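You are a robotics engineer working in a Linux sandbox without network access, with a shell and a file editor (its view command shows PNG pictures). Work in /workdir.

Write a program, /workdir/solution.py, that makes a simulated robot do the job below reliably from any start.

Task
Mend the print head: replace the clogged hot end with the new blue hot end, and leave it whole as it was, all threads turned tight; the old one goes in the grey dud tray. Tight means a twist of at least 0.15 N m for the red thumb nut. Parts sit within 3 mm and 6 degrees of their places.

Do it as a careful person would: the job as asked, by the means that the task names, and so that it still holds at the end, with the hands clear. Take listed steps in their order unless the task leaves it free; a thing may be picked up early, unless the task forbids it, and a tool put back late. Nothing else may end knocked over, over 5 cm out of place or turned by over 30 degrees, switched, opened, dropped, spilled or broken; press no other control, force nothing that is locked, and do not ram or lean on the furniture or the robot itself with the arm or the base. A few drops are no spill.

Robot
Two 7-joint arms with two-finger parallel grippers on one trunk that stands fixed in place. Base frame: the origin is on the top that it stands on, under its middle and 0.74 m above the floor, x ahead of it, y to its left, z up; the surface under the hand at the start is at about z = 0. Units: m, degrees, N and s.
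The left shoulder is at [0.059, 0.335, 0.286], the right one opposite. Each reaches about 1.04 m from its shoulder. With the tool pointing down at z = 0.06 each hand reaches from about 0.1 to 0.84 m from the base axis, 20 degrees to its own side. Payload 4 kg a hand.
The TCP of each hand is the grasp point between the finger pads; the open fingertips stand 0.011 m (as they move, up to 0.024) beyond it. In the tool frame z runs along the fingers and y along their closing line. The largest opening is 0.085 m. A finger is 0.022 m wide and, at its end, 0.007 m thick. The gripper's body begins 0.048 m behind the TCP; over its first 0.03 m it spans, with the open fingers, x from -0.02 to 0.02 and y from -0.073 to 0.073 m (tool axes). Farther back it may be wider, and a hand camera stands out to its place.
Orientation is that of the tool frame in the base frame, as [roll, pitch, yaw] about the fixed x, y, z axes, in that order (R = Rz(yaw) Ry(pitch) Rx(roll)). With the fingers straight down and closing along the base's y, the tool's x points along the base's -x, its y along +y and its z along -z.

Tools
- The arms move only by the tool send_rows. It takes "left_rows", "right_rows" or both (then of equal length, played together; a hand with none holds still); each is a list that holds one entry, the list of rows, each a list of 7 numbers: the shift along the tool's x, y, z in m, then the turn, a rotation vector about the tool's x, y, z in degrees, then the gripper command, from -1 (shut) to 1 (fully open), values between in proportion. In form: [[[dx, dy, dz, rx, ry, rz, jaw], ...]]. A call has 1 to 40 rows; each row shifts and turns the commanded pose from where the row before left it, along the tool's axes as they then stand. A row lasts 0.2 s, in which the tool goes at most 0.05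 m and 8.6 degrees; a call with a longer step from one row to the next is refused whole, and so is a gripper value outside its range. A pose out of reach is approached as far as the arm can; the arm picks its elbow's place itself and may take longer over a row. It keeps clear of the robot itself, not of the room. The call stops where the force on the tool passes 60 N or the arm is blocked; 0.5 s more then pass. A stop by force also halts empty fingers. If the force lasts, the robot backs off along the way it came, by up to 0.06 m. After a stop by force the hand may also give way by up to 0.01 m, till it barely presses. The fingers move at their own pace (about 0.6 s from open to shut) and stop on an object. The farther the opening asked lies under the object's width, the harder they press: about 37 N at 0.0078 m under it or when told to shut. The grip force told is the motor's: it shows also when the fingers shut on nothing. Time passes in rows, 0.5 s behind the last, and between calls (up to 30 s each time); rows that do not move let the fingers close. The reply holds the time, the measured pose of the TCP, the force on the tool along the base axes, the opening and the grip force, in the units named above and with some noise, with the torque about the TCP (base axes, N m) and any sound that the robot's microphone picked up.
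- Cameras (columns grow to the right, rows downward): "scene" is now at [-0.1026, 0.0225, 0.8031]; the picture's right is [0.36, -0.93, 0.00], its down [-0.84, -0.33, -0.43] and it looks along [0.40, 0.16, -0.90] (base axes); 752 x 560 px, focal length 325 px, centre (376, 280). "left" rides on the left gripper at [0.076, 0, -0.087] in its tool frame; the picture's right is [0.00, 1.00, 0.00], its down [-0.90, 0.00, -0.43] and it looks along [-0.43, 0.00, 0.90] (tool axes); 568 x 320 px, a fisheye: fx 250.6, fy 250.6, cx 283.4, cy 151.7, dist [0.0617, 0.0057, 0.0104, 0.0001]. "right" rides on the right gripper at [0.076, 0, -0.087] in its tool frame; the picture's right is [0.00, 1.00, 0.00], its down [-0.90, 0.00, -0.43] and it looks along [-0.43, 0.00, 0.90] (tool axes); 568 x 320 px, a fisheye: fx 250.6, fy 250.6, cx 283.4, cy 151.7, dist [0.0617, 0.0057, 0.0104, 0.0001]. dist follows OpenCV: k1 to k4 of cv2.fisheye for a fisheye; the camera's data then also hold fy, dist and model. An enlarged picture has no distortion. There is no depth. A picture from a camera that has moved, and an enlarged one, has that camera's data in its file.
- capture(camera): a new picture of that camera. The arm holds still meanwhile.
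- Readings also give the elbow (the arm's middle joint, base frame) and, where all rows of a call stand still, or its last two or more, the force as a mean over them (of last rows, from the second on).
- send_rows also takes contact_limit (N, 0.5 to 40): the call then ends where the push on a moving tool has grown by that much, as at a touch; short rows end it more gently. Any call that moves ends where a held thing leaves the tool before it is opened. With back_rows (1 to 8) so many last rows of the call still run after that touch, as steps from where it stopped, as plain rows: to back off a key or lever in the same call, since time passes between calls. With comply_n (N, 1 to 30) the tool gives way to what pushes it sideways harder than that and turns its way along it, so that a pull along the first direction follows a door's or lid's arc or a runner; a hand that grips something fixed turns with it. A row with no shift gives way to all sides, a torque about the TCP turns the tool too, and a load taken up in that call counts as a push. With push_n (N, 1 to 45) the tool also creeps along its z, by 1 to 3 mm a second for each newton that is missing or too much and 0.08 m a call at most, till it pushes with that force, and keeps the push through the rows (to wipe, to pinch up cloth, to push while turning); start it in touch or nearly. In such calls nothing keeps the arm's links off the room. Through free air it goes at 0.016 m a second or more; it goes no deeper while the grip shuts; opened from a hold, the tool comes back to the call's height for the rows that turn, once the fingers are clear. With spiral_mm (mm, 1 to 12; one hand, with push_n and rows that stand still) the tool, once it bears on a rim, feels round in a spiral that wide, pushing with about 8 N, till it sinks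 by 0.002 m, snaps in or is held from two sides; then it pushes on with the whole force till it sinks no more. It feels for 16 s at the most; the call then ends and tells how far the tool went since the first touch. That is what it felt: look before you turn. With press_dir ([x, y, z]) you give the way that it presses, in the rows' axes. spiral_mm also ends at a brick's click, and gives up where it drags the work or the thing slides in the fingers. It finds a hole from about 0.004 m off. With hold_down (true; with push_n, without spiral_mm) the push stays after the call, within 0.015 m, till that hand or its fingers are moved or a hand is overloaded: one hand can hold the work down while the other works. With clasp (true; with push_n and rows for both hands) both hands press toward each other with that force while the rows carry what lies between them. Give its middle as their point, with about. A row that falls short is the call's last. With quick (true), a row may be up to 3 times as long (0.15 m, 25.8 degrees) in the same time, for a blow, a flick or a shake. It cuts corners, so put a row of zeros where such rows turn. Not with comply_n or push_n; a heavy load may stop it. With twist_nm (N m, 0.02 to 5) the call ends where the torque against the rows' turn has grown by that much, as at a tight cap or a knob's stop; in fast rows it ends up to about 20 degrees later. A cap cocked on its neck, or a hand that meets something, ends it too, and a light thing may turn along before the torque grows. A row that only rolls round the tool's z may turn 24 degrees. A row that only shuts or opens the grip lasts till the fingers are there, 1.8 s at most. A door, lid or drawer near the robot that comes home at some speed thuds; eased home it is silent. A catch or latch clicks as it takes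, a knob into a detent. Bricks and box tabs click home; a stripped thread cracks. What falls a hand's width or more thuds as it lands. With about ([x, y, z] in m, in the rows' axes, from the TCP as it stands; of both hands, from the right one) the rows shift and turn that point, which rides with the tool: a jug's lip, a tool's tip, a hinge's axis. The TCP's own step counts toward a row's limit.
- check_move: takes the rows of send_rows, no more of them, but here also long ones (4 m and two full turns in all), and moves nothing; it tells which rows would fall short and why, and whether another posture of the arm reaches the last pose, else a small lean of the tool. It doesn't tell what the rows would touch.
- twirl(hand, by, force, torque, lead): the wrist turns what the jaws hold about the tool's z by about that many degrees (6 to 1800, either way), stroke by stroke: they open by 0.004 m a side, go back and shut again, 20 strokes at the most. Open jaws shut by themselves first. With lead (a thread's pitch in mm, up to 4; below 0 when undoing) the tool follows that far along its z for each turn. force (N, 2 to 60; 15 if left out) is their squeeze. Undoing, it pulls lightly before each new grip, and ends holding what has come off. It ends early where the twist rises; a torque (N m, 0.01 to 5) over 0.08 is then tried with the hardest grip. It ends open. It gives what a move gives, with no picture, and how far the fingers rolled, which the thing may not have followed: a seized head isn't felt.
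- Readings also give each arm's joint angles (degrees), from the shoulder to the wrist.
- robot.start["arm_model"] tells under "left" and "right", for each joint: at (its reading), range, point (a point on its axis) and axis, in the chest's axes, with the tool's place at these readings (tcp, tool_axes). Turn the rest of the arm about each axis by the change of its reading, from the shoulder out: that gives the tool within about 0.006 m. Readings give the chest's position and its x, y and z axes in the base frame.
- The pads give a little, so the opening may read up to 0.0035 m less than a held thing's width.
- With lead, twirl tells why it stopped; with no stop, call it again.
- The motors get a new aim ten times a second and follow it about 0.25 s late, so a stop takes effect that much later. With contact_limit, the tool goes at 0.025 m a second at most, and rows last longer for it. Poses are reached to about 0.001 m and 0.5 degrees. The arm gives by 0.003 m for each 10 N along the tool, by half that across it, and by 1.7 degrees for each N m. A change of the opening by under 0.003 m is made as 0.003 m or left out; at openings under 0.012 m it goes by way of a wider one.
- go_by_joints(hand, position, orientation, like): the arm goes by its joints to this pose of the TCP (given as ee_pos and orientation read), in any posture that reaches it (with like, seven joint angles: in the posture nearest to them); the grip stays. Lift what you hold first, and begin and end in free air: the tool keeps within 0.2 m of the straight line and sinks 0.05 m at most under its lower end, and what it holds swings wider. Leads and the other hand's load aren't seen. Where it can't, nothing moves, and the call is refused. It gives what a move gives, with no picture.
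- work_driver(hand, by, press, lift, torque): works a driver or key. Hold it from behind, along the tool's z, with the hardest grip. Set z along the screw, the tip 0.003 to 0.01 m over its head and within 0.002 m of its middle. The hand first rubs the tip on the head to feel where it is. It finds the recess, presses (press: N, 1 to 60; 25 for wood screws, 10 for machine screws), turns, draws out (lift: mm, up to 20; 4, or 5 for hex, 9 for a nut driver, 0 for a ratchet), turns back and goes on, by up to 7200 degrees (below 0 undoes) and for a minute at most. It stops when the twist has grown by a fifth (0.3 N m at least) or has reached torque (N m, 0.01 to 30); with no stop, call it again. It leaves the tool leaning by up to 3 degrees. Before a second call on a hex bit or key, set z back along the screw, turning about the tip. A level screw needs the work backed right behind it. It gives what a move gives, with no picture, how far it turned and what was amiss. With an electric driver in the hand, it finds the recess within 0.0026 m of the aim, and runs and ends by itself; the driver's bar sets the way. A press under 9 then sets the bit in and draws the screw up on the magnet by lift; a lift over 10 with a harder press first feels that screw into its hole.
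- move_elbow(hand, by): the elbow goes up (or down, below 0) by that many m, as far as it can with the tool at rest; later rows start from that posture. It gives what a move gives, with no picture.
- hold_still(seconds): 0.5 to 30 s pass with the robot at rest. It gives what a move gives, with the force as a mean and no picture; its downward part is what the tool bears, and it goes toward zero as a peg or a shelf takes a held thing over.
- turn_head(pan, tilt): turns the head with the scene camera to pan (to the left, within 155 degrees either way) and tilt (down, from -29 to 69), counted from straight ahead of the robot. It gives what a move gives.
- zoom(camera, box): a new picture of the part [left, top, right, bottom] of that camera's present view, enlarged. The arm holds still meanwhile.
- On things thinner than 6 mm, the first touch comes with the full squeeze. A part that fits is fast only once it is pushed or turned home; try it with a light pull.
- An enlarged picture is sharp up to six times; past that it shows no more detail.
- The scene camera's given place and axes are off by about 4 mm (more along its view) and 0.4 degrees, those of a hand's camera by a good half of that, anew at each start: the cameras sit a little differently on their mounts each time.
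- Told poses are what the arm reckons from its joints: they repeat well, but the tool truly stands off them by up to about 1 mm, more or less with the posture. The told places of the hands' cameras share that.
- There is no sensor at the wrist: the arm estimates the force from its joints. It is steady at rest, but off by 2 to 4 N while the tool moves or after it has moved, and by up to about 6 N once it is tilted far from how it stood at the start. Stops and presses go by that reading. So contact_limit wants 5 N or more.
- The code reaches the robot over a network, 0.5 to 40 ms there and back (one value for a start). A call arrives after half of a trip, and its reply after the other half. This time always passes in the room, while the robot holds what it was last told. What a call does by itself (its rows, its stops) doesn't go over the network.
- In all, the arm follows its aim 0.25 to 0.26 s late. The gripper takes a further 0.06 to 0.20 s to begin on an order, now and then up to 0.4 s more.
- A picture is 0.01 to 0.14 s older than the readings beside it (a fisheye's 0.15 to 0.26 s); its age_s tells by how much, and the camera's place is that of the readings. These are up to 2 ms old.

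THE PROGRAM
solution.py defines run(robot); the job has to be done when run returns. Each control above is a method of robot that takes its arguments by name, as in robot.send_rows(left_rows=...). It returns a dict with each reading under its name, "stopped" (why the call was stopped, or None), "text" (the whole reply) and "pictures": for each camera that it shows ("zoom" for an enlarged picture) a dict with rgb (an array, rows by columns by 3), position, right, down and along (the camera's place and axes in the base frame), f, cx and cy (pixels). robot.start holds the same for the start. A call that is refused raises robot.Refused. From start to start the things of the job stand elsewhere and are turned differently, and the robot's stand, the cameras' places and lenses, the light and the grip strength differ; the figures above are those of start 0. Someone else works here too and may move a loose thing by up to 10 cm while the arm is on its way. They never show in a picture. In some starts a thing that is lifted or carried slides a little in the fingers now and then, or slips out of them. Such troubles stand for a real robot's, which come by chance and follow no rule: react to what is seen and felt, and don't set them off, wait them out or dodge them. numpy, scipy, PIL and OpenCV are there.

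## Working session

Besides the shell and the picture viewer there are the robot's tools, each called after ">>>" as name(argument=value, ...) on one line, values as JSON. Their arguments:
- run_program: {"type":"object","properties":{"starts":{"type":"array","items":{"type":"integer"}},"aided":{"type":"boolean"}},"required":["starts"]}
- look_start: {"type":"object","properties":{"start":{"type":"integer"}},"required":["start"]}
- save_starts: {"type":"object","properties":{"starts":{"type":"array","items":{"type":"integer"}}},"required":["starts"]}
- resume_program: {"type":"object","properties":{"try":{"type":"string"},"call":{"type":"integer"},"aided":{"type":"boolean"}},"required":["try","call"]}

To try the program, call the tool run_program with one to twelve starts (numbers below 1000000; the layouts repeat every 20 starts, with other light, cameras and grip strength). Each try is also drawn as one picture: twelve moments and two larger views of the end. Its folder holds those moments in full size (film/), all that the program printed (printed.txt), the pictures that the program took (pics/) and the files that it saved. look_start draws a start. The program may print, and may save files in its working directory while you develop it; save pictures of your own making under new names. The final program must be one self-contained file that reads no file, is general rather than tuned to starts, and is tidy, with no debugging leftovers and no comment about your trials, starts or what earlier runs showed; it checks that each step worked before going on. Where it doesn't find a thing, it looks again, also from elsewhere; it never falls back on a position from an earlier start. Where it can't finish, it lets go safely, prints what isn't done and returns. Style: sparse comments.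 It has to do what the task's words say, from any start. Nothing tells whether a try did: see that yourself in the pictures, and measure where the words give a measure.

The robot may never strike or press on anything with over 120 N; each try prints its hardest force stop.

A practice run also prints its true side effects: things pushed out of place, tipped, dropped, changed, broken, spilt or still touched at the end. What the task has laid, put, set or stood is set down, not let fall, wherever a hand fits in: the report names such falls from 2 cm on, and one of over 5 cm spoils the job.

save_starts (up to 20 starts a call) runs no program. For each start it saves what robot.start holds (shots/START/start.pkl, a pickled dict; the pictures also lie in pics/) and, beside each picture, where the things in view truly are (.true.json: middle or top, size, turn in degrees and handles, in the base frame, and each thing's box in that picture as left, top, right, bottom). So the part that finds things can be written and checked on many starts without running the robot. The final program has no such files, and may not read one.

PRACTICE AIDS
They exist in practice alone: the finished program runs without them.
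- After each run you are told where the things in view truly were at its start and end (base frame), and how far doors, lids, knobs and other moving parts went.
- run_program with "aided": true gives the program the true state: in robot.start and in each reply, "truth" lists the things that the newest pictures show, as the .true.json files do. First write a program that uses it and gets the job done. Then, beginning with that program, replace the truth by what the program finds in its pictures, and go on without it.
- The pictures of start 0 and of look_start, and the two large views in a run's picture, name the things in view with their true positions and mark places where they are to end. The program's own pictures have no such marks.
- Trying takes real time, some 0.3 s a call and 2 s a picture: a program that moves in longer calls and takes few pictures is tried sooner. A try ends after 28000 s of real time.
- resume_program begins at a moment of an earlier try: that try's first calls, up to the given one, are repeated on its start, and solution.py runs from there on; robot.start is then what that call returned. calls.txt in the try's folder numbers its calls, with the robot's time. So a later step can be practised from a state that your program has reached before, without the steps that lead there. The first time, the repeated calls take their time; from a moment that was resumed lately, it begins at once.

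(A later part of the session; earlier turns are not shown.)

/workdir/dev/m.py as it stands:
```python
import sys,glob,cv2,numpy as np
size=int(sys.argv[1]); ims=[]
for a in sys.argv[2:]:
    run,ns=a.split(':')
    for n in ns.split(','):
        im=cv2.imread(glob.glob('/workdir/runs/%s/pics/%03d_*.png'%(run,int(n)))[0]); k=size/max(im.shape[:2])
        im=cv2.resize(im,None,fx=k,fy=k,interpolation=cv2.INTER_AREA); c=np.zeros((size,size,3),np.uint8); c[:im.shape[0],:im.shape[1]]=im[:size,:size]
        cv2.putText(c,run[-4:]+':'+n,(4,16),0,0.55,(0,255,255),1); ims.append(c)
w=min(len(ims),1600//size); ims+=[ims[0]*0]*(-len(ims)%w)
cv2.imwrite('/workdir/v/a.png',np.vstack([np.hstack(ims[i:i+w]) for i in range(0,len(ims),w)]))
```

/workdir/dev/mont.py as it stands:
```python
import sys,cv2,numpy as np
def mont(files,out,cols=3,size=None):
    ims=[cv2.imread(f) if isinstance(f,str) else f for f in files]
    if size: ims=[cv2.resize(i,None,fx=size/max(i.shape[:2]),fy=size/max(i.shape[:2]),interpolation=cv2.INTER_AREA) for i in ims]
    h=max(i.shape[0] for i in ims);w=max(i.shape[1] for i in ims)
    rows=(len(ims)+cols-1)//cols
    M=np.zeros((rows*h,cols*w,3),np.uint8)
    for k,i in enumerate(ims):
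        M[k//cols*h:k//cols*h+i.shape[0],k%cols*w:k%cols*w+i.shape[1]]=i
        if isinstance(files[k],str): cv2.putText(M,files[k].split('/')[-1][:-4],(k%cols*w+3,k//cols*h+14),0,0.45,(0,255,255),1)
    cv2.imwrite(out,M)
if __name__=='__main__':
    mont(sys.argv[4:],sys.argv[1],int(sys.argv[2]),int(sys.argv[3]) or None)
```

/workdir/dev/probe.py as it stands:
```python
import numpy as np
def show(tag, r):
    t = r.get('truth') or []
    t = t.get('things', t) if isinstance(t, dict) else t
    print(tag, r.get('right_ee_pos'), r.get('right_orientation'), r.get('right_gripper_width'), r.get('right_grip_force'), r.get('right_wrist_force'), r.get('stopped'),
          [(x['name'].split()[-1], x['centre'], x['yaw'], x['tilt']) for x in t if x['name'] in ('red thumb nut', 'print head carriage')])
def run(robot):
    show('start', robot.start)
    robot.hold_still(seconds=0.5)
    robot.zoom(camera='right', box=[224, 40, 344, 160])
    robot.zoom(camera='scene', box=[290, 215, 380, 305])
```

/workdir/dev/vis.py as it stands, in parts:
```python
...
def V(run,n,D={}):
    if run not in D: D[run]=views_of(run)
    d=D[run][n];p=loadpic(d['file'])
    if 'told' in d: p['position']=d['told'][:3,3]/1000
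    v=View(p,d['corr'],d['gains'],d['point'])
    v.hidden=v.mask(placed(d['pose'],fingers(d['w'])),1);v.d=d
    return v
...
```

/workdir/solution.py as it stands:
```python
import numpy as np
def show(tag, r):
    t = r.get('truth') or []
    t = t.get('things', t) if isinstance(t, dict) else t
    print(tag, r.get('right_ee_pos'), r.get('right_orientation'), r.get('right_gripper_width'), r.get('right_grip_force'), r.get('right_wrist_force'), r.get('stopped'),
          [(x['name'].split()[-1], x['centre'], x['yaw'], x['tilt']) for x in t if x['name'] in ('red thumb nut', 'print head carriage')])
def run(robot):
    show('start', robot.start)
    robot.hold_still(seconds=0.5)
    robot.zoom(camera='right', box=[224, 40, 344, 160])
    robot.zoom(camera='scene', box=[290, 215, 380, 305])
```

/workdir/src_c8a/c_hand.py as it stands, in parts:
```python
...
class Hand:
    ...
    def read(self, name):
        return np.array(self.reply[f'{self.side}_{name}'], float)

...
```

```bash
cd /workdir
cp final_v4.py solution.py; ls runs/050_start2129/pics; sed -n 190,215p src/c_hand.py; sed -n '/^class View/,/^def sightings/p' src/b_vision.py; grep -n "^NUT\b" -A8 src/a_model.py; grep -n "^NUT_HOLE\|^STUD\|^SHIFT\|^COARSE\|^FINE\|FLAT" src/a_model.py src/b_vision.py
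```

```text
413_zoom.json
413_zoom.png
414_zoom.json
414_zoom.png
        angle *= 1 + self.lens['dist'][0] * angle ** 2
        middle = [self.lens['cx'], self.lens['cy']] + self.lens['f'] * angle * q[:2] / (norm(q[:2]) + 1e-9)
        half = np.clip(self.lens['f'] * np.arctan(radius / norm(q)), 48, 230)
        size = np.array(self.lens['rgb'].shape[1::-1])
        span = np.minimum([2 * half, 2 * half], size)
        corner = np.clip(middle - span / 2, 0, size - span)
        reply = self.robot.zoom(camera=self.side, box=[int(v) for v in (*corner, *(corner + span))])
        picture = reply['pictures']['zoom']
        # The camera's place is tied to the TCP's reading, since that is what moves are judged by.
        position = self.pose[:3, 3] - camera_pose(picture)[:3, :3] @ inv(self.mount)[:3, 3]
        return dict(picture, position=position / 1000)


class Terrain:
    """The height of the highest thing over each millimetre of the table."""
    CORNER = np.array([-100, -800])

    def __init__(self, table, solids, points):
        self.heights = np.full((1600, 1100), table, np.float32)
        for solid in sorted(solids, key=lambda s: s.points[:, 2].max()):
            hull = cv2.convexHull(np.round((solid.points[:, :2] - self.CORNER) * 16).astype(np.int32))
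            cv2.fillConvexPoly(self.heights, hull, float(solid.points[:, 2].max()), shift=4)
        np.maximum.at(self.heights, self.cells(points), points[:, 2])
        self.grown = functools.lru_cache(None)(lambda margin: cv2.dilate(self.heights, np.ones((2 * margin + 1,) * 2)))

    def cells(self, points):
class View:
    """An undistorted picture with its camera's pose in the base frame."""

    def __init__(self, picture, correction, gains, target):
        self.told = camera_pose(picture)
        self.pose = self.told @ correction
        self.f = picture['f']
        self.centre = np.array([picture['cx'], picture['cy']])
        self.raw = picture['rgb']
        self.size = self.raw.shape[:2]
        self.rgb = cv2.GaussianBlur((self.raw * gains).astype(np.float32), (0, 0), 0.8)
        self.mm = float(self.f / self.local(target)[2])
        self.hidden = self.mask([])
        self.tone = functools.lru_cache(None)(lambda name: self.classify(name).astype(np.float32))
        self.patches = functools.lru_cache(None)(self.label)

    def local(self, points):
        return (points - self.pose[:3, 3]) @ self.pose[:3, :3]

    def project(self, points):
        q = self.local(points)
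        return self.centre + self.f * q[..., :2] / np.maximum(q[..., 2:], 5)

    def ray(self, pixels):
        flat = (pixels - self.centre) / self.f
        return np.concatenate([flat, np.ones_like(flat[..., :1])], axis=-1) @ self.pose[:3, :3].T

    def on_plane(self, pixels, z):
        ray = self.ray(pixels)
        return self.pose[:3, 3] + ray * (z - self.pose[2, 3]) / ray[..., 2:]

    def paint(self, mask, solid, value=1):
        hull = cv2.convexHull(np.clip(self.project(solid.points), -4e3, 4e3).astype(np.float32))
        cv2.fillConvexPoly(mask, np.round(hull * 16).astype(np.int32), value, shift=4)

    def mask(self, solids, margin=0):
        mask = np.zeros(self.size, np.uint8)
        for solid in solids:
            self.paint(mask, solid)
        return cv2.dilate(mask, self.disc(margin)) if margin else mask

    def disc(self, radius):
        return cv2.getStructuringElement(cv2.MORPH_ELLIPSE, (2 * max(round(radius * self.mm), 1) + 1,) * 2)

    def classify(self, name):
        r, g, b = cv2.split(self.rgb)
        if name in ('red', 'orange'):
            hue, depth = (g - 1.06 * b) / np.maximum(r - b, 1), (r - np.minimum(g, b)) / (r + 12)
            beyond_red = ramp(hue, 0.11, 0.06)
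            if name == 'orange':
                return ramp(depth, 0.36, 0.14) * beyond_red * (1 - ramp(hue, 0.41, 0.08))
            # A nut's glossy flank mirrors the mat and shows as a thin, dark orange band.
            orange = self.tone('orange')
            flank = cv2.morphologyEx(orange, cv2.MORPH_TOPHAT, np.ones(self.disc(4).shape)) * (1 - ramp(g, 34, 8))
            return np.minimum(ramp(depth, 0.26, 0.1) * (1 - beyond_red) + flank, 1)
        if name == 'burnt':
            r, g, b = cv2.split(cv2.GaussianBlur(self.rgb, (0, 0), 0.2 * self.mm))
            hue = (g - 1.06 * b) / np.maximum(r - b, 1)
            return ramp((r - g) / (r + 3), 0.125, 0.06) * ramp(hue, 0.11, 0.06) * (1 - ramp(hue, 0.44, 0.08))
        if name == 'hole':
            depth = np.maximum(r - g, 0)
            around = cv2.morphologyEx(depth, cv2.MORPH_CLOSE, np.ones(self.disc(4).shape))
            return 1 - ramp(depth / (around + 1), 0.65, 0.2)
        if name in ('plain', 'fan'):
            return 1 - ramp((r - b) / (r + 12), 0.36, 0.14)
        if name == 'blue':
            return ramp((b - g) / (b + 12), 0.22, 0.12) * (b > r)
        if name == 'green':
            return ramp((g - r) / (g + 6), 0.16, 0.08) * ramp((g - b) / (g + 6), 0.09, 0.06)
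        if name == 'grey':
            top = self.rgb.max(axis=2)
            return 1 - ramp((top - self.rgb.min(axis=2)) / (top + 6), 0.15, 0.08)
        if name == 'bright':
            return ramp(self.rgb.min(axis=2), 90, 40)
        return self.stripes(np.log(r + g + b + 30)) * (1 - ramp((b - r) / (b + 30), 0.3, 0.1))

    def stripes(self, shade):
        """Marks the close parallel lines of cooling fins."""
        shade = cv2.GaussianBlur(shade, (0, 0), 0.25 * self.mm) - cv2.GaussianBlur(shade, (0, 0), 0.7 * self.mm)
        du, dv = (cv2.Sobel(shade, cv2.CV_32F, d, 1 - d) * self.mm / 8 for d in (1, 0))
        doubled = np.dstack([du ** 2 - dv ** 2, 2 * du * dv]) / (du ** 2 + dv ** 2 + 0.08 ** 2)[..., None]
        doubled = cv2.resize(doubled, None, fx=1 / self.mm, fy=1 / self.mm, interpolation=cv2.INTER_AREA)
        aligned = cv2.medianBlur(norm(cv2.GaussianBlur(doubled, (0, 0), 1.5)), 5)
        aligned = cv2.morphologyEx(aligned, cv2.MORPH_OPEN, cv2.getStructuringElement(cv2.MORPH_ELLIPSE, (13, 13)))
        return ramp(cv2.resize(aligned, self.size[::-1]), 0.27, 0.1)

    def label(self, name):
        mask = cv2.morphologyEx((self.tone(name) > 0.5).astype(np.uint8), cv2.MORPH_OPEN, self.disc(0.6))
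        return cv2.connectedComponents(mask)[1]

    def blobs(self, mask, z, bridge=0):
        """Middle pixel, area and outline on the plane z of each patch; gaps up to twice bridge are closed."""
        mask = cv2.morphologyEx(mask.astype(np.uint8), cv2.MORPH_OPEN, self.disc(1))
        joined = cv2.dilate(mask, np.ones(self.disc(bridge).shape)) if bridge else mask
        count, labels = cv2.connectedComponents(joined)
        found = []
        for k in range(1, count):
            pixels = cv2.findNonZero((labels == k).astype(np.uint8) & mask)
            middle = pixels[:, 0].mean(axis=0)
            if self.ray(middle)[2] < -0.3:
                cell = self.on_plane(middle + [[0, 0], [1, 0], [0, 1]], z)
                area = len(pixels) * norm(np.cross(cell[1] - cell[0], cell[2] - cell[0]))
                found.append((middle, area, self.on_plane(cv2.convexHull(pixels)[:, 0], z)))
        return found

    def share(self, tone, solids):
        """The share of the solids' visible area that has this tone."""
        area = self.mask(solids) > self.hidden
        return self.tone(tone)[area].sum() / max(area.sum(), 1)

    def drawing(self, solids):
        """For each pixel, the number (from 1) of the solid that shows there."""
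        drawing = self.mask([])
        for k in np.argsort([-norm(self.local(s.points.mean(axis=0))) for s in solids]):
            self.paint(drawing, solids[k], int(k) + 1)
        return drawing

    @staticmethod
    def showing(solids, drawing, tone):
        return np.array([0] + [s.tone == tone for s in solids], np.uint8)[drawing]

    def outline(self, solids):
        """Points on the visible edges of the solids, with their outward normals in the picture, tone and spacing."""
        found, drawing = [], self.drawing(solids)
        for number, solid in enumerate(solids, 1):
            if solid.tone in (None, 'fan'):
                continue
            uv = self.project(solid.points)
            ring = cv2.convexHull(uv.astype(np.float32), returnPoints=False)[:, 0]
            ring = np.append(ring, ring[0])
            sides = np.diff(uv[ring], axis=0)
            lengths = norm(sides) + 1e-6
            run = np.append(0, np.cumsum(lengths))
            at = (np.arange(90) + 0.5) * run[-1] / 90
            k = np.searchsorted(run, at) - 1
            along = ((at - run[k]) / lengths[k])[:, None]
            points = solid.points[ring[k]] * (1 - along) + solid.points[ring[k + 1]] * along
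            normals = sides[k][:, ::-1] * [1, -1] / lengths[k, None]
            u, v = np.round(self.project(points) + [2 * normals, -2 * normals]).astype(int).transpose(2, 0, 1)
            keep = (u[0] > 4) & (v[0] > 4) & (u[0] < self.size[1] - 5) & (v[0] < self.size[0] - 5)
            u, v = u[:, keep], v[:, keep]
            outside, inside = drawing[v, u]
            keep[keep] = ((outside == 0) | (solid.tone == 'hole')) & (inside == number) & (self.hidden[v[0], u[0]] == 0)
            if keep.any():
                found.append((points[keep], normals[keep], solid.tone, run[-1] / 90))
        return found

    def edges(self, points, normals, tone, reach):
        """How far outward the seen edge lies from each outline point, and how much that counts."""
        steps = np.linspace(-reach, reach, 17)[None, :, None] * self.mm * normals[:, None]
        spots = (self.project(points)[:, None] + steps).astype(np.float32)
        inside = cv2.remap(self.tone(tone), spots, None, cv2.INTER_LINEAR, borderMode=cv2.BORDER_REPLICATE)
        weight = np.ones(len(points))
        if reach < 1:
            weight = np.clip(inside[:, :3].mean(axis=1) - inside[:, -3:].mean(axis=1), 0, 1) ** 2
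            colour = cv2.remap(self.rgb, spots, None, cv2.INTER_LINEAR, borderMode=cv2.BORDER_REPLICATE)
            colour = colour - colour[:, -3:].mean(axis=1, keepdims=True)
            step = colour[:, :3].mean(axis=1, keepdims=True)
            inside = np.clip((colour * step).sum(axis=2) / ((step ** 2).sum(axis=2) + 1), 0, 1)
        miss = (inside.mean(axis=1) - 0.5) * 2 * reach
        if reach < 1:
            weight = weight / (1 + (miss / 0.25) ** 2)
        return miss, weight * (0.2 if tone == 'fins' else 1)

    def contrast(self, solids):
        """The share of the solids' visible outline that lies on an edge of their tone."""
        seen = length = 0
        for points, normals, tone, spacing in self.outline(solids):
            if tone != 'fins':
                seen += spacing * np.count_nonzero(self.edges(points, normals, tone, 0.8)[1] > 0.1)
                length += spacing * len(points)
        return seen / max(length, 1)

    def overlap(self, solids):
        """Agreement, from 0 to 1, between the solids and the patches of their tones that they touch."""
        drawing, shares, weights = self.drawing(solids), [], []
        for name in {s.tone for s in solids} - {None, 'fan'}:
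            drawn, patches = self.showing(solids, drawing, name) > 0, self.patches(name)
            touched = np.bincount(patches[drawn], minlength=patches.max() + 1) > 2 * self.mm ** 2
            touched[0] = False
            seen = touched[patches]
            both = np.count_nonzero(seen & drawn)
            wrong = np.count_nonzero((seen ^ drawn) > self.hidden)
            shares.append(both / max(both + wrong, 0.5 * np.count_nonzero(drawn), 1))
            weights.append(np.count_nonzero(drawn) ** 0.4 * (0.6 if name == 'fins' else 1))
        return np.dot(shares, weights) / max(sum(weights), 1)


FREE, LEVEL, FLAT = (1, 1, 1, 1, 1, 1), (1, 1, 1, 0, 0, 1), (1, 1, 0, 0, 0, 1)
SHIFT = (1, 1, 0, 0, 0, 0)
COARSE, FINE = (6, 3, 1.5), (1.2, 0.8, 0.8)


def fit(views, shape, pose, free, reaches=(4, 2) + FINE):
    """Moves a shape, along and about the free axes, until its outline lies on the seen edges."""
    basis = np.diag(np.repeat([1, 1 / 20], 3) * free)
    pose = pose.copy()
    for reach in np.repeat(reaches, 3):
        normal, pull = 0.02 * np.eye(6), np.zeros(6)
        for view in views:
            for points, normals, tone, spacing in view.outline(placed(pose, shape)):
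                miss, weight = view.edges(points, normals, tone, reach)
                weight = weight * spacing / view.mm
                q = view.local(points)
                push = np.column_stack([normals, -(normals * q[:, :2]).sum(axis=1) / q[:, 2]]) @ view.pose[:3, :3].T
                rows = np.hstack([push, np.cross(points - pose[:3, 3], push)]) @ basis
                normal += rows.T @ (rows * weight[:, None]) + np.eye(6) * weight.sum() * 0.001 * reach
                pull += rows.T @ (miss * weight)
        step = basis @ np.linalg.solve(normal, pull)
        pose[:3, 3] += step[:3]
        pose[:3, :3] = Rotation.from_rotvec(step[3:]).as_matrix() @ pose[:3, :3]
    return pose


def agreement(views, shape, pose):
    return np.mean([view.overlap(placed(pose, shape)) for view in views])


def crossing(pair, pixels):
    """Where the rays through a pixel of each of two views meet, and by how much they miss each other."""
    (a, b), (p, q) = (view.ray(pixel) for view, pixel in zip(pair, pixels)), (view.pose[:3, 3] for view in pair)
    s, t = np.linalg.lstsq(np.column_stack([a, -b]), q - p, rcond=None)[0]
    return (p + s * a + q + t * b) / 2, norm(p + s * a - q - t * b)


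def sightings(pair, kind):
150:NUT = Kind([drum(12, (-5, 5), 'red', sides=32), drum(6, (-12, -5), 'red'), drum(2.8, (-12,), 'hole')] + NUT_HOLE,
151-           Z, 520, 38, 4, 1, [Site(z * Z, None, 23) for z in (-2, 0, 3)]
152-           + [Site(-3.5 * Z, Z, 17), Site(0 * Z, Z, 10, -6.5), Site(-10 * Z, None, 12)],
153-           attitudes(360, (0, 180), (0,)) + attitudes(20, range(18, 180, 18), (0,)))
154-SHROUD = Kind([box((-16, 16), (-50, 50), (-3, 0), 'orange'), box((-15, 15), (-15, 15), (0, 10), 'fan'),
155-               *mirrored(join(box((-16,), (17, 25), (-16, 0), 'orange'), box((-38,), (14, 19), (-16, -9))),
156-                         box((-16, 15), (14, 17), (-16, -3), 'orange'))],
157-              Z, 2700, 68, 12, 5.4,
158-              [Site(5 * Z, X, 30), Site(5 * Z, Y, 30)] + [Site(34 * side * Y - Z, X, 32) for side in SIDES]
src/a_model.py:124:STUD = [join(drum(2.5, (61, 65), 'plain'), drum(1.5, (66,))), join(drum(4, (57,)), drum(2.5, (61,)))]
src/a_model.py:128:NUT_HOLE = [drum(2.8, (5,), 'hole')]
src/b_vision.py:210:FREE, LEVEL, FLAT = (1, 1, 1, 1, 1, 1), (1, 1, 1, 0, 0, 1), (1, 1, 0, 0, 0, 1)
src/b_vision.py:211:SHIFT = (1, 1, 0, 0, 0, 0)
src/b_vision.py:212:COARSE, FINE = (6, 3, 1.5), (1.2, 0.8, 0.8)
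```

```bash
cd /workdir && for f in runs/0{30,31,33,35,42}_*/log.txt; do echo $f $(grep -m1 "=feel_top" $f | awk '{print $NF}'); grep -A14 "pick .* nut" $f | grep "look_at_held\|=insert" | cut -c12-130; done 2>/dev/null | head -90
```

```text
runs/030_start1019/log.txt 74.61
   =look_at_held 0.35 inhand -0.6 0.1 -18.8 ypr -53.1 0.0 -0.4 err [1.1 1.1 0.3] Tyaw -136.0 Ttilt 0 c1.00 
   =look_at_held 0.07 inhand -0.7 0.0 -18.8 ypr -53.1 0.0 -0.4 err [1.  1.2 0.9] Tyaw -150.0 Ttilt 0 c0.62 
  =insert dz -0.20 
   =look_at_held 0.38 inhand -0.1 0.1 -18.4 ypr -82.1 -0.2 -0.2 err [ 0.8 -0.   0.1] Tyaw -80.0 Ttilt 0 c1.00 
   =look_at_held 0.03 inhand -0.1 0.1 -18.4 ypr -82.1 -0.2 -0.2 err [0.8 0.8 0. ] Tyaw -64.0 Ttilt 1 c0.88 
  =insert dz -0.90 
runs/030_start1127/log.txt 75.11
   =look_at_held 0.23 inhand 0.3 0.3 -18.5 ypr 100.8 -0.0 0.1 err [-0.2  0.3  0.7] Tyaw -112.0 Ttilt 0 c1.00 
   =look_at_held 0.08 inhand 0.3 0.3 -18.5 ypr 100.8 -0.0 0.1 err [0.9 0.8 0.7] Tyaw -120.0 Ttilt 0 c0.66 
  =insert dz -0.60 
   =look_at_held 0.99 inhand -0.6 0.3 -19.0 ypr 139.2 0.0 -0.1 err [1.2 0.4 0.6] Tyaw -95.0 Ttilt 0 c1.00 
   =look_at_held 0.04 inhand -0.6 0.2 -19.0 ypr 139.2 0.0 -0.1 err [0.6 0.7 0.4] Tyaw -89.0 Ttilt 0 c0.82 
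  =insert dz -0.40 
runs/030_start1211/log.txt 75.01
   =look_at_held 0.23 inhand -0.3 -0.2 -17.5 ypr -10.6 0.0 0.2 err [0.2 0.8 0.6] Tyaw -140.0 Ttilt 0 c1.00 
   =look_at_held 0.05 inhand -0.3 -0.2 -17.5 ypr -10.6 0.0 0.2 err [0.3 0.4 0.5] Tyaw -143.0 Ttilt 1 c0.58 
  =insert dz -0.30 
   =look_at_held 0.54 inhand -0.2 -0.2 -18.8 ypr -142.4 -0.1 -0.2 err [-0.5 -0.2  0.5] Tyaw -125.0 Ttilt 0 c1.00 
   =look_at_held 0.02 inhand -0.3 -0.2 -18.8 ypr -142.4 -0.1 -0.2 err [-0.2  0.6  0.5] Tyaw -114.0 Ttilt 1 c0.87 
  =insert dz -0.80 
runs/030_start1233/log.txt 75.11
   =look_at_held 0.69 inhand 0.6 -0.0 -18.6 ypr -0.2 -0.3 -0.3 err [-0.3 -0.5  0.5] Tyaw 39.0 Ttilt 0 c1.00 
   =look_at_held 0.06 inhand 0.6 0.0 -18.6 ypr -0.2 -0.3 -0.3 err [-0.4  0.1  1. ] Tyaw 35.0 Ttilt 1 c0.61 
  =insert dz -0.80 
   =look_at_held 0.41 inhand -0.6 0.0 -19.2 ypr -84.4 0.0 0.0 err [-0.2  0.6  0.7] Tyaw -90.0 Ttilt 0 c0.99 
   =look_at_held 0.02 inhand -0.6 0.0 -19.2 ypr -84.4 0.0 0.0 err [0.1 0.4 0.5] Tyaw -64.0 Ttilt 0 c0.57 
  =insert dz -0.60 
   =look_at_held 0.75 inhand 0.5 -0.0 -18.7 ypr 150.3 -0.0 -0.4 err [ 0.3 -0.2  0.6] Tyaw -145.0 Ttilt 1 c1.00 
   =look_at_held 0.01 inhand 0.5 -0.0 -18.7 ypr 150.3 -0.0 -0.4 err [-0.4  0.1  0.4] Tyaw -157.0 Ttilt 1 c0.83 
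  =insert dz -0.80 
runs/031_start22/log.txt 75.71
runs/031_start25/log.txt 74.01
runs/031_start33/log.txt 74.61
runs/031_start7/log.txt 74.61
runs/033_start13/log.txt 75.01
runs/033_start16/log.txt 74.81
runs/035_start1753/log.txt 74.61
  =look_at_held 0.18 inhand -0.4 -0.1 -18.6 ypr -9.4 0.1 -0.0 err [ 1.  -0.7  0.2] Tyaw 82.0 Ttilt 0 c1.00 
   =look_at_held 0.16 inhand -0.3 -0.0 -18.6 ypr -9.4 0.1 -0.0 err [ 0.7 -1.   0.7] Tyaw 78.0 Ttilt 0 c0.74 
  =insert dz 0.10 
runs/042_start41/log.txt 74.81
  =look_at_held 0.56 inhand 0.2 0.1 -18.7 ypr -78.4 -0.2 -0.0 err [-0.7 -0.1  0.3] Tyaw 58.0 Ttilt 1 c1.00 
   =look_at_held 0.03 inhand 0.2 0.1 -18.7 ypr -78.4 -0.2 -0.0 err [-0.9 -0.7  0.7] Tyaw 50.0 Ttilt 0 c0.70 
  =insert dz -0.50 
  =look_at_held 0.47 inhand 0.4 0.1 -18.7 ypr 166.8 -0.1 -0.1 err [-0.1 -0.8  0.3] Tyaw -89.0 Ttilt 0 c1.00 
  =look_at_held 0.45 inhand 0.5 0.1 -19.1 ypr 113.1 0.0 -0.1 err [-0.2 -0.5  0.3] Tyaw -113.0 Ttilt 0 c1.00 
   =look_at_held 0.06 inhand 0.5 0.2 -19.1 ypr 113.1 0.0 -0.1 err [-0.7 -1.1  0.1] Tyaw -121.0 Ttilt 0 c0.73 
  =insert dz -1.00 
  =look_at_held 0.46 inhand 0.5 0.1 -18.9 ypr 87.4 0.1 -0.1 err [-0.8 -0.8  0.4] Tyaw -81.0 Ttilt 0 c1.00 
   =look_at_held 0.06 inhand 0.4 0.1 -18.9 ypr 87.4 0.1 -0.1 err [-0.7 -0.7  0.3] Tyaw -60.0 Ttilt 0 c0.91 
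  =insert dz -0.20 
runs/042_start45/log.txt 74.81
  =look_at_held 0.17 inhand 0.1 0.2 -18.9 ypr 102.1 0.0 -0.2 err [ 0.4 -1.   0.3] Tyaw -128.0 Ttilt 0 c1.00 
   =look_at_held 0.04 inhand 0.1 0.3 -18.9 ypr 102.1 0.0 -0.2 err [ 0.1 -0.5  0.6] Tyaw -136.0 Ttilt 0 c0.84 
  =insert dz -0.50 
  =look_at_held 0.14 inhand 0.3 0.2 -18.6 ypr 154.5 0.4 0.1 err [-0.8 -0.6  0.3] Tyaw -93.0 Ttilt 0 c1.00 
  =look_at_held 0.56 inhand -0.6 0.2 -18.5 ypr -44.7 0.0 0.0 err [ 0.1 -0.6  0.3] Tyaw -142.0 Ttilt 0 c1.00 
   =look_at_held 0.03 inhand -0.6 0.2 -18.5 ypr -44.7 0.0 0.0 err [-0.4 -1.1  0.6] Tyaw -135.0 Ttilt 0 c0.89 
  =insert dz -0.60 
runs/042_start48/log.txt 74.81
  =look_at_held 0.80 inhand 0.7 -0.1 -19.1 ypr -0.3 -0.1 0.1 err [-0.5 -0.3  0.3] Tyaw -142.0 Ttilt 1 c1.00 
  =look_at_held 0.36 inhand -0.1 -0.1 -18.7 ypr 114.2 0.0 0.0 err [-0.4 -0.2  0.3] Tyaw -42.0 Ttilt 0 c1.00 
   =look_at_held 0.01 inhand -0.1 -0.1 -18.7 ypr 114.2 0.0 0.0 err [-0.4 -0.3  0.8] Tyaw -1.0 Ttilt 0 c0.78 
  =insert dz -0.60 
  =look_at_held 0.14 inhand -0.1 -0.1 -18.7 ypr 166.0 -0.0 -0.2 err [-0.4  0.3  0.3] Tyaw -98.0 Ttilt 0 c1.00 
   =look_at_held 0.04 inhand -0.1 -0.1 -18.7 ypr 166.0 -0.0 -0.2 err [0.3 0.4 1.2] Tyaw -88.0 Ttilt 1 c0.82 
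  =insert dz -0.40 
runs/042_start53/log.txt 74.51
  =look_at_held 0.14 inhand 0.2 0.1 -18.5 ypr 97.4 0.1 -0.2 err [-0.4 -1.3  0. ] Tyaw -117.0 Ttilt 0 c1.00 
  =look_at_held 0.18 inhand 0.0 0.1 -18.5 ypr 16.7 -0.1 0.1 err [-0.2 -0.8  0. ] Tyaw -84.0 Ttilt 0 c1.00 
   =look_at_held 0.04 inhand 0.0 0.1 -18.5 ypr 16.7 -0.1 0.1 err [ 0.2 -1.2  0.6] Tyaw -89.0 Ttilt 0 c0.78 
  =insert dz -0.60 
  =look_at_held 0.30 inhand -0.2 0.1 -18.4 ypr 161.5 -0.3 -0.1 err [-0.1 -1.3  0.1] Tyaw -112.0 Ttilt 0 c1.00 
   =look_at_held 0.04 inhand -0.2 0.1 -18.4 ypr 161.5 -0.3 -0.1 err [-0.6 -1.2  0.3] Tyaw -102.0 Ttilt 1 c0.90 
  =insert dz -0.60 
```

```bash
cd /workdir && cp dev/probe.py solution.py
```

```text
(no output)
```

>>> resume_program(try="043_start2129", call=357, aided=true)

```text
start 2129: the program ran to its end; ended at 652 s after 3 calls; force stops 0; side effects: ph nut0 is still touched; picture: runs/051_start2129/film.png
truly, at the start (base frame, m): new blue hot end middle [0.387, -0.317, 0.021], turned 95.0 degrees; orange fan shroud middle [0.319, -0.12, 0.054], turned -90.0 degrees; red thumb nut middle [0.33, -0.08, 0.065], turned -90.0 degrees; red thumb nut middle [0.33, -0.16, 0.065], turned -90.0 degrees; clogged hot end middle [0.326, -0.12, 0.041], turned -90.0 degrees; dud tray top [0.385, 0.055, 0.014], turned -90.0 degrees; print head leaflet middle [0.621, -0.157, 0.133], turned -89.0 degrees; grey dud tray middle [0.385, 0.055, 0.023], turned -90.0 degrees; print head carriage middle [0.346, -0.12, 0.044], turned -90.0 degrees; print head board middle [0.35, -0.12, 0.015], turned -90.0 degrees
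truly, at the end (base frame, m): new blue hot end middle [0.326, -0.121, 0.041], turned -90.0 degrees; orange fan shroud middle [0.32, -0.121, 0.054], turned -90.0 degrees; red thumb nut middle [0.305, -0.021, 0.019], turned 172.0 degrees; red thumb nut middle [0.33, -0.221, 0.019], turned 171.0 degrees; clogged hot end middle [0.385, 0.054, 0.025], turned -180.0 degrees; dud tray top [0.385, 0.055, 0.014], turned -90.0 degrees; grey dud tray middle [0.385, 0.055, 0.023], turned -90.0 degrees; print head board middle [0.35, -0.12, 0.015], turned -90.0 degrees; print head carriage middle [0.346, -0.121, 0.044], turned -90.0 degrees; print head leaflet middle [0.621, -0.157, 0.133], turned -89.0 degrees
start [0.3057, -0.0208, 0.0418] [-180.0, -0.3, 60.1] 0.0221 34.5 [2.3, 1.0, -1.5] None [('nut', [0.305, -0.021, 0.019], 172.0, 0), ('nut', [0.33, -0.221, 0.019], 171.0, 0), ('carriage', [0.346, -0.121, 0.044], -90.0, 0)]
```

```bash
cd /workdir && cp final_v4.py solution.py && python dev/m.py 500 051_start2129:408 050_start2129:413 045_start2129:425 2>&1; ls runs/051_start2129/pics
```

```text
408_zoom.json
408_zoom.png
409_zoom.json
409_zoom.png
```

View /workdir/v/a.png

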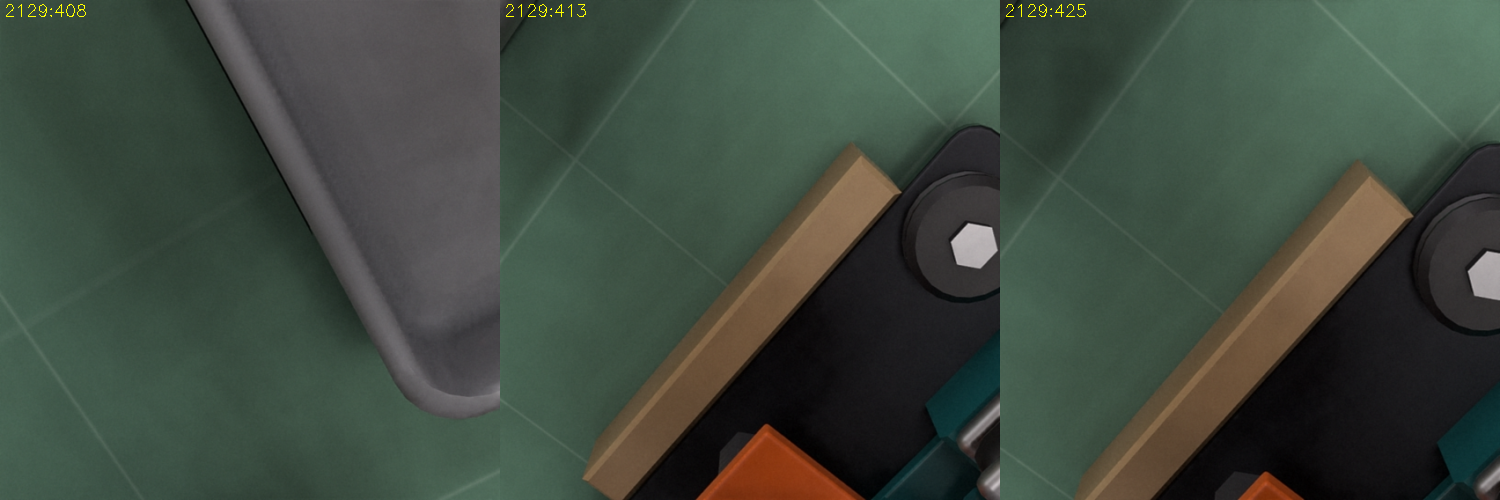

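```bash
cd /workdir
cat dev/h2.py; cat dev/base.py; grep -h -B0 "look_at_held" runs/0{17,20,23,24,25,26,30,31,33,35,42}_*/log.txt | awk '{ if ($0 ~ /^ *[0-9]+ +[0-9]+     *=look/) print $4, $8}' | sort -k2,2n -k1,1n | awk '{z=$2; k=(z<-24)?"shroud":(z<-20.5)?"end":"nut"; a[k]=a[k]" "$1} END{for(k in a) print k, a[k]}'
```

```text
exec(open('/workdir/dev/vis.py').read())
ims=[]
for a in sys.argv[1:]:
  run,kinds=a.split(':')
  L=open('/workdir/runs/'+run+'/log.txt').read().split('\n'); kind=None
  for l in L:
    if ' insert ' in l and '!!' not in l and '=insert' not in l:
        kind=SHROUD if 'shroud' in l else NUT if 'nut' in l else NEW_END; inh=None; name=l
    if '=look_at_held' in l and any(k in name for k in kinds.split(',')):
        v=V(run,int(l.split()[0])); inh=v.d['in_hand'] if inh is None else inh
        before=v.d['pose']@inh; free=SHIFT if kind is NUT else LEVEL if kind is SHROUD else FLAT
        P=fit([v],kind.shape,before,free,(3,1.5)+FINE); inh=inv(v.d['pose'])@P
        S=placed(P,kind.shape)
        img=np.clip(v.rgb[...,::-1]*1.3,0,255).astype(np.uint8).copy()
        img[v.hidden>0]//=2
        for pts,nr,tone,sp in v.outline(S):
            miss,w=v.edges(pts,nr,tone,0.8)
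            for uv,ww in zip(v.project(pts),w):
                cv2.circle(img,tuple(np.round(uv).astype(int)),2,(0,255,0) if ww>0.1 else (255,0,255) if tone!='fins' else (255,255,0),-1)
        ims.append(cv2.resize(img,(400,400)))
ims=ims[:12]; ims+=[ims[0]*0]*(-len(ims)%4)
cv2.imwrite('/workdir/v/a.png',np.vstack([np.hstack(ims[k:k+4]) for k in range(0,len(ims),4)]))
import numpy as np, cv2, pickle
from scipy.spatial.transform import Rotation as Rot
np.set_printoptions(precision=4,suppress=True,linewidth=200)

def down(yaw=0.0, pitch=0.0, roll=0.0):
    return (Rot.from_euler('z',yaw,degrees=True)*Rot.from_euler('y',pitch,degrees=True)*Rot.from_euler('x',roll,degrees=True)).as_matrix()@np.diag([-1.,1,-1])

class Arm:
    def __init__(s, robot, side):
        s.r=robot; s.side=side; s.last=robot.start; s.jaw=1.0
        s.sync()
    def sync(s):
        s.p=np.array(s.last[s.side+'_ee_pos']); s.R=Rot.from_euler('xyz',s.last[s.side+'_orientation'],degrees=True).as_matrix()
    def rows(s,p,R,step,turn,jaw):
        p=np.array(p,float)
        rv=Rot.from_matrix(s.R.T@R).as_rotvec(degrees=True)
        n=int(max(1,np.ceil(np.linalg.norm(p-s.p)/step),np.ceil(np.linalg.norm(rv)/turn)))
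        out=[];Rc=s.R.copy();dR=Rot.from_rotvec(rv/n,degrees=True).as_matrix()
        for i in range(n):
            out.append([*(Rc.T@(p-s.p)/n),*(rv/n),jaw]); Rc=Rc@dR
        return [[float(v) for v in r] for r in out]
    def send(s,rows,**kw):
        for i in range(0,len(rows),40):
            s.last=s.r.send_rows(**{s.side+'_rows':[rows[i:i+40]]},**kw)
            if s.last['stopped']: print('stopped',s.last['stopped'][11:70]); break
        return s.last
    def go(s,p,R=None,step=0.04,turn=8,jaw=None,**kw):
        if R is None:R=s.R
        if jaw is not None:s.jaw=jaw
        s.send(s.rows(p,R,step,turn,s.jaw),**kw)
        s.p=np.array(p,float);s.R=R
        if s.last['stopped']: s.sync()
        return s.last
    def fine(s,p,R=None,**kw):
        if R is None:R=s.R
        s.go(p,R,**kw)
        for i in range(2):
            s.sync()
            if np.linalg.norm(s.p-p)<0.0003 and np.linalg.norm(Rot.from_matrix(s.R.T@R).as_rotvec(degrees=True))<0.2: break
            s.go(p,R)
        s.p=np.array(p,float);s.R=R
    def zoom(s,box):
        s.last=s.r.hold_still(seconds=0.5)
        return s.r.zoom(camera=s.side,box=box)
    def grip(s,w):
        s.jaw=float(np.clip(w/0.085*2-1,-1,1))
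        return s.send([[0,0,0,0,0,0,s.jaw]])
    def show(s,tag=''):
        l=s.last;k=s.side
        print(tag,'t',l['clock'],'p',l[k+'_ee_pos'],'o',l[k+'_orientation'],'F',l[k+'_wrist_force'],'T',l[k+'_torque'],'w',l[k+'_gripper_width'],'g',l[k+'_grip_force'],'j',l[k+'_joint angles'])
def truth(rep,name):
    t=rep['truth']
    if isinstance(t,dict): t=t.get('things',t)
    return [x for x in t if x['name']==name]
def extra(rep):
    skip=('clock','left_','right_','chest','head pan')
    return ' | '.join(l for l in rep['text'].split('\n') if not l.startswith(skip))
def tshow(rep,*names):
    for n in names:
        for t in truth(rep,n): print('   T',n,t['centre'],t['yaw'],t['tilt'],t['foot_top_z'])
end  0.72 0.10 0.64 2.55 0.43 0.09 0.38 0.93 0.09 0.41 0.53 0.53 0.70 0.03 0.36 0.11 0.18 1.57 0.12 0.55 0.11 0.17 0.17 0.19 0.21 0.24 0.29 0.37 0.44 0.94 0.11 0.36 0.37 0.39 0.48 0.65 1.07 2.46 0.17 0.46 0.54 0.09 0.09 0.15 0.26 0.33 0.34 0.46 0.48 0.53 0.67 0.90 1.01 0.09 0.11 0.13 0.23 0.38 1.54 0.40 0.52 0.60 0.72 0.55 0.62 0.21 0.34 0.38 0.49 1.93 0.50 0.04 0.61
shroud  4.04 2.11 0.89 1.15 0.99 1.41 1.01 1.10 1.16 1.38 0.45 1.02 1.12 1.21 1.48 0.18 0.20 0.35 1.10 1.11 0.46 0.63 0.80 0.85 0.92 0.97 1.21 0.21 0.56 0.64 1.04 0.21 0.80 0.84 1.03 0.47 0.48 0.51 0.66 1.07 0.12 0.45 0.47 0.66 0.92 1.07 0.17 0.26 0.34 0.59 0.17 0.21 0.27 0.66 1.05 1.08 0.12 0.52 0.59 0.68 1.12 0.20 0.43 0.51 0.81 1.48 0.45 0.32 0.22 0.30 0.15
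nut  0.81 1.08 0.49 0.65 0.30 0.06 0.46 0.72 2.07 0.02 0.41 1.09 2.03 0.06 0.01 0.04 0.04 0.28 0.30 0.50 0.99 0.01 0.04 0.05 0.06 0.26 0.45 0.53 0.69 0.71 0.87 1.11 0.02 0.07 0.35 0.54 0.92 0.01 0.01 0.03 0.04 0.44 0.75 0.75 0.02 0.06 0.06 0.07 0.16 0.24 0.32 0.34 0.41 0.45 0.69 0.03 0.03 0.03 0.03 0.04 0.04 0.08 0.23 0.25 0.37 0.37 0.42 0.43 0.43 0.49 0.61 0.97 2.52 0.03 0.04 0.38 0.06 0.40 0.41 0.61 0.89 1.02 0.02 0.46 0.79 0.06 0.37 0.58 0.62 1.26 0.07 0.84 1.18 0.09 0.32 0.06 0.48 1.13 0.05 0.73 0.05 0.23 0.28
```

```bash
cd /workdir && cat dev/vis.py; cat > dev/slide.py <<'E'
exec(open('/workdir/dev/vis.py').read())
import os
for d in sorted(glob.glob('/workdir/runs/0[2-5][0-9]_*/log.txt')):
    run=d.split('/')[-2]
    if run<'025': continue
    L=open(d).read().split('\n'); kind=None; prev=None; ins=False
    for l in L:
        if ' pick ' in l and '!!' not in l and '=pick' not in l:
            kind=SHROUD if 'shroud' in l else NUT if 'nut' in l else NEW_END; prev=None; ins=False
        if ' insert ' in l: ins=True
        if '=look_at_held' in l and kind is not None:
            try: v=V(run,int(l.split()[0]))
            except Exception as e: prev=None; continue
            before=v.d['pose']@v.d['in_hand']; free=SHIFT if kind is NUT else LEVEL if kind is SHROUD else FLAT
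            P=fit([v],kind.shape,before,free,(3,1.5)+FINE)
            Q=fit([v],kind.shape,P,(1,1,1,0,0,free[5]),FINE*2)
            p,q=(DOWN@inv(v.d['pose'])@P)[:3,3],(DOWN@inv(v.d['pose'])@Q)[:3,3]
            if ins and prev is not None:
                print(run,{id(NUT):'nut',id(SHROUD):'shroud',id(NEW_END):'end'}[id(kind)],'xy',(p-prev[0]).round(2),'free',(q-prev[1]).round(2),'bias',(prev[1]-prev[0]).round(2))
            prev=(p,q)
E
timeout 550 python dev/slide.py | sort -k2,2 -s
```

```text
import sys,json,glob,pickle,time
sys.path.insert(0,'/workdir/dev')
from mont import mont
for f in sorted(glob.glob('/workdir/src/[a-z]_*.py')): exec(open(f).read())
np.set_printoptions(precision=2,suppress=True,linewidth=200)
def loadpic(path):
    p=json.load(open(path[:-4]+'.json'))
    p=dict(p);p['rgb']=cv2.imread(path)[...,::-1].copy()
    return p
def views_of(run):
    D=pickle.load(open(f'/workdir/runs/{run}/views.pkl','rb'))
    fs=sorted(glob.glob(f'/workdir/runs/{run}/pics/*_zoom.png'),key=lambda f:int(f.split('/')[-1].split('_')[0]))
    return {d['n']:dict(d,file=f) for d,f in zip(D[::-1],fs[::-1])}
def V(run,n,D={}):
    if run not in D: D[run]=views_of(run)
    d=D[run][n];p=loadpic(d['file'])
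    if 'told' in d: p['position']=d['told'][:3,3]/1000
    v=View(p,d['corr'],d['gains'],d['point'])
    v.hidden=v.mask(placed(d['pose'],fingers(d['w'])),1);v.d=d
    return v
def draw(v,solids,img=None,gain=1.0,col=(0,255,255),crop=None,size=400):
    img=np.clip(v.rgb[...,::-1]*gain,0,255).astype(np.uint8).copy() if img is None else img
    k=1;o=np.zeros(2)
    if crop:
        c=v.project(np.vstack([s.points for s in solids]).mean(0));h=crop*v.mm;k=size/2/h;o=c-h
        img=cv2.warpAffine(img,np.array([[k,0,-o[0]*k],[0,k,-o[1]*k]]),(size,size),flags=cv2.INTER_CUBIC)
    if col:
      for s in solids:
        h=cv2.convexHull(((v.project(s.points)-o)*k).astype(np.float32))
        cv2.polylines(img,[np.round(h*16).astype(np.int32)],True,col,1,cv2.LINE_AA,4)
    return img
def tones(v,*names):
    return (np.clip(np.dstack([v.tone(n) if n else np.zeros(v.size) for n in (list(names)+[None]*3)[:3][::-1]]),0,1)*255).astype(np.uint8)
def pstr(T):
    e=Rotation.from_matrix(T[:3,:3]).as_euler('ZYX',degrees=True)
    return '%7.2f %7.2f %6.2f ypr %6.1f %5.1f %5.1f'%(*T[:3,3],*e)
025_start24 end xy [ 0.01  0.08 -0.  ] free [ 0.02  0.08 -0.01] bias [-1.95 -0.05  3.55]
025_start29 end xy [ 0.07  0.05 -0.  ] free [-1.59 -0.06  2.96] bias [-2.43  0.08  4.48]
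025_start35 end xy [ 0.03 -0.03 -0.  ] free [ 0.68  0.86 -1.13] bias [-3.83 -0.37  6.81]
025_start38 end xy [ 0.01 -0.3   0.  ] free [-2.39  0.15  4.26] bias [-1.51 -0.1   2.78]
030_start1019 end xy [ 0.03 -0.12 -0.  ] free [-0.99  0.15  1.87] bias [-2.    0.05  3.74]
030_start1127 end xy [0.27 0.39 0.  ] free [ 1.83  0.09 -2.95] bias [-3.94  0.48  7.45]
030_start1211 end xy [-0.06  0.2  -0.  ] free [-1.21  0.39  2.25] bias [-0.9   0.03  1.72]
030_start1233 end xy [ 0.06 -0.14 -0.  ] free [-1.   -0.15  1.99] bias [-1.5  -0.05  2.96]
035_start1753 end xy [-0.42 -0.03  0.  ] free [ 1.04 -0.49 -2.53] bias [-3.48  0.14  6.1 ]
042_start41 end xy [ 0. -0. -0.] free [ 1.15 -0.36 -2.07] bias [-4.81  0.51  8.74]
042_start45 end xy [-0.   -0.08  0.  ] free [-1.11  0.04  2.05] bias [-1.77 -0.04  3.32]
042_start48 end xy [ 0.06 -0.09  0.  ] free [ 0.79 -0.05 -1.43] bias [-1.81  0.19  3.53]
042_start53 end xy [ 0.06 -0.1  -0.  ] free [ 1.02 -0.42 -1.74] bias [-3.91  0.25  7.09]
047_start2129 end xy [ 0.04  0.02 -0.  ] free [-1.38 -0.32  2.51] bias [-1.76  0.19  3.27]
025_start24 nut xy [ 0.01  0.02 -0.  ] free [-0.11  0.02  0.13] bias [-0.13 -0.    0.18]
025_start24 nut xy [ 0.01 -0.01 -0.  ] free [ 0.17 -0.01 -0.21] bias [-0.37 -0.01  0.51]
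025_start29 nut xy [-0.01  0.01  0.  ] free [ 0.11  0.01 -0.14] bias [ 0.01 -0.   -0.01]
025_start29 nut xy [-0.03 -0.   -0.  ] free [-0.01 -0.   -0.02] bias [-0.12  0.    0.16]
025_start35 nut xy [-0.02  0.04  0.  ] free [ 0.09  0.06 -0.14] bias [-0.23  0.    0.31]
025_start35 nut xy [-0.05  0.03 -0.  ] free [ 0.05  0.03 -0.15] bias [-0.02  0.    0.03]
025_start38 nut xy [ 0.   -0.01 -0.  ] free [ 0.2  -0.   -0.21] bias [-0.18 -0.    0.24]
025_start38 nut xy [-0.06 -0.03  0.  ] free [ 0.12 -0.03 -0.24] bias [-0.19  0.    0.26]
030_start1019 nut xy [-0.06 -0.04 -0.  ] free [-0.07 -0.04  0.03] bias [ 0.1  -0.   -0.14]
030_start1019 nut xy [-0.03 -0.01  0.  ] free [ 0.01 -0.01 -0.06] bias [-0.26  0.    0.37]
030_start1127 nut xy [0.07 0.05 0.  ] free [ 1.75  0.02 -2.05] bias [-0.57  0.01  0.81]
030_start1127 nut xy [-0.03 -0.02  0.  ] free [-0.03 -0.02  0.  ] bias [-0.28  0.01  0.41]
030_start1211 nut xy [0.05 0.02 0.  ] free [ 5.12 -0.04 -5.8 ] bias [ 0.04 -0.   -0.06]
030_start1211 nut xy [-0.01  0.01 -0.  ] free [ 0.07  0.01 -0.13] bias [-0.18 -0.    0.26]
030_start1233 nut xy [0.03 0.05 0.  ] free [ 4.53  0.1  -5.25] bias [-0.45 -0.01  0.65]
030_start1233 nut xy [ 0.02 -0.01  0.  ] free [-0.11 -0.03  0.16] bias [-0.16 -0.    0.23]
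030_start1233 nut xy [-0.01  0.01 -0.  ] free [ 0.07  0.01 -0.11] bias [-0.53 -0.    0.77]
035_start1753 nut xy [ 0.13  0.09 -0.  ] free [-0.23  0.02  0.27] bias [-1.04 -0.04  1.36]
042_start41 nut xy [0.03 0.02 0.  ] free [-0.18  0.02  0.25] bias [-0.13  0.    0.19]
042_start41 nut xy [ 0.04  0.05 -0.  ] free [-0.2   0.01  0.2 ] bias [-0.57  0.    0.8 ]
042_start41 nut xy [-0.04 -0.03 -0.  ] free [-0.01 -0.04 -0.05] bias [ 0.05 -0.   -0.06]
042_start45 nut xy [ 0.01  0.04 -0.  ] free [-0.09  0.03  0.11] bias [-0.26  0.    0.37]
042_start45 nut xy [-0.02 -0.01 -0.  ] free [ 0.06 -0.01 -0.11] bias [-0.4   0.01  0.56]
042_start48 nut xy [-0.01 -0.   -0.  ] free [ 0.03 -0.03 -0.08] bias [-0.6   0.    0.86]
042_start48 nut xy [-0.02 -0.03  0.  ] free [ 0.08 -0.02 -0.15] bias [-0.32 -0.01  0.46]
042_start53 nut xy [0.02 0.04 0.  ] free [-0.12  0.03  0.16] bias [-0.11 -0.    0.16]
042_start53 nut xy [-0.04 -0.01 -0.  ] free [-0.07 -0.01  0.04] bias [-0.27 -0.    0.38]
025_start24 shroud xy [-0.24  0.02  0.13] free [-0.24  0.02  0.13] bias [-0.  0. -0.]
025_start29 shroud xy [-0.88 -0.05  0.67] free [-0.88 -0.05  0.67] bias [-0. -0.  0.]
025_start35 shroud xy [-0.63 -0.01  0.49] free [-0.64 -0.01  0.5 ] bias [ 0. -0. -0.]
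025_start38 shroud xy [-0.54  0.03  0.39] free [-0.54  0.03  0.39] bias [-0.  0.  0.]
030_start1019 shroud xy [-0.29 -0.    0.19] free [-0.29 -0.    0.19] bias [ 0.  0. -0.]
030_start1127 shroud xy [-0.16  0.03  0.12] free [-0.16  0.03  0.12] bias [-0.  0.  0.]
030_start1211 shroud xy [-0.19  0.01  0.1 ] free [-0.19  0.01  0.1 ] bias [ 0. -0. -0.]
030_start1233 shroud xy [-0.19 -0.    0.07] free [-0.19 -0.    0.07] bias [0. 0. 0.]
035_start1753 shroud xy [-0.27  0.05 -4.03] free [-0.27  0.05 -4.03] bias [-0.  0.  0.]
035_start1753 shroud xy [-0.1  -0.03  0.11] free [-0.1  -0.03  0.11] bias [ 0. -0. -0.]
042_start41 shroud xy [-0.19  0.01  0.09] free [-0.19  0.01  0.09] bias [ 0. -0. -0.]
042_start41 shroud xy [-0.83  0.01  0.61] free [-0.83  0.01  0.61] bias [-0. -0.  0.]
042_start45 shroud xy [-0.14  0.02  0.1 ] free [-0.14  0.02  0.1 ] bias [-0.  0. -0.]
042_start48 shroud xy [-0.19 -0.05  0.08] free [-0.19 -0.05  0.08] bias [-0.  0.  0.]
042_start53 shroud xy [-0.21 -0.04  0.15] free [-0.21 -0.04  0.15] bias [-0.  0.  0.]
042_start53 shroud xy [-0.14 -0.06  0.14] free [-0.15 -0.06  0.14] bias [-0. -0.  0.]
047_start2129 shroud xy [-0.5  -0.03  0.41] free [-0.5  -0.03  0.41] bias [ 0. -0. -0.]
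```

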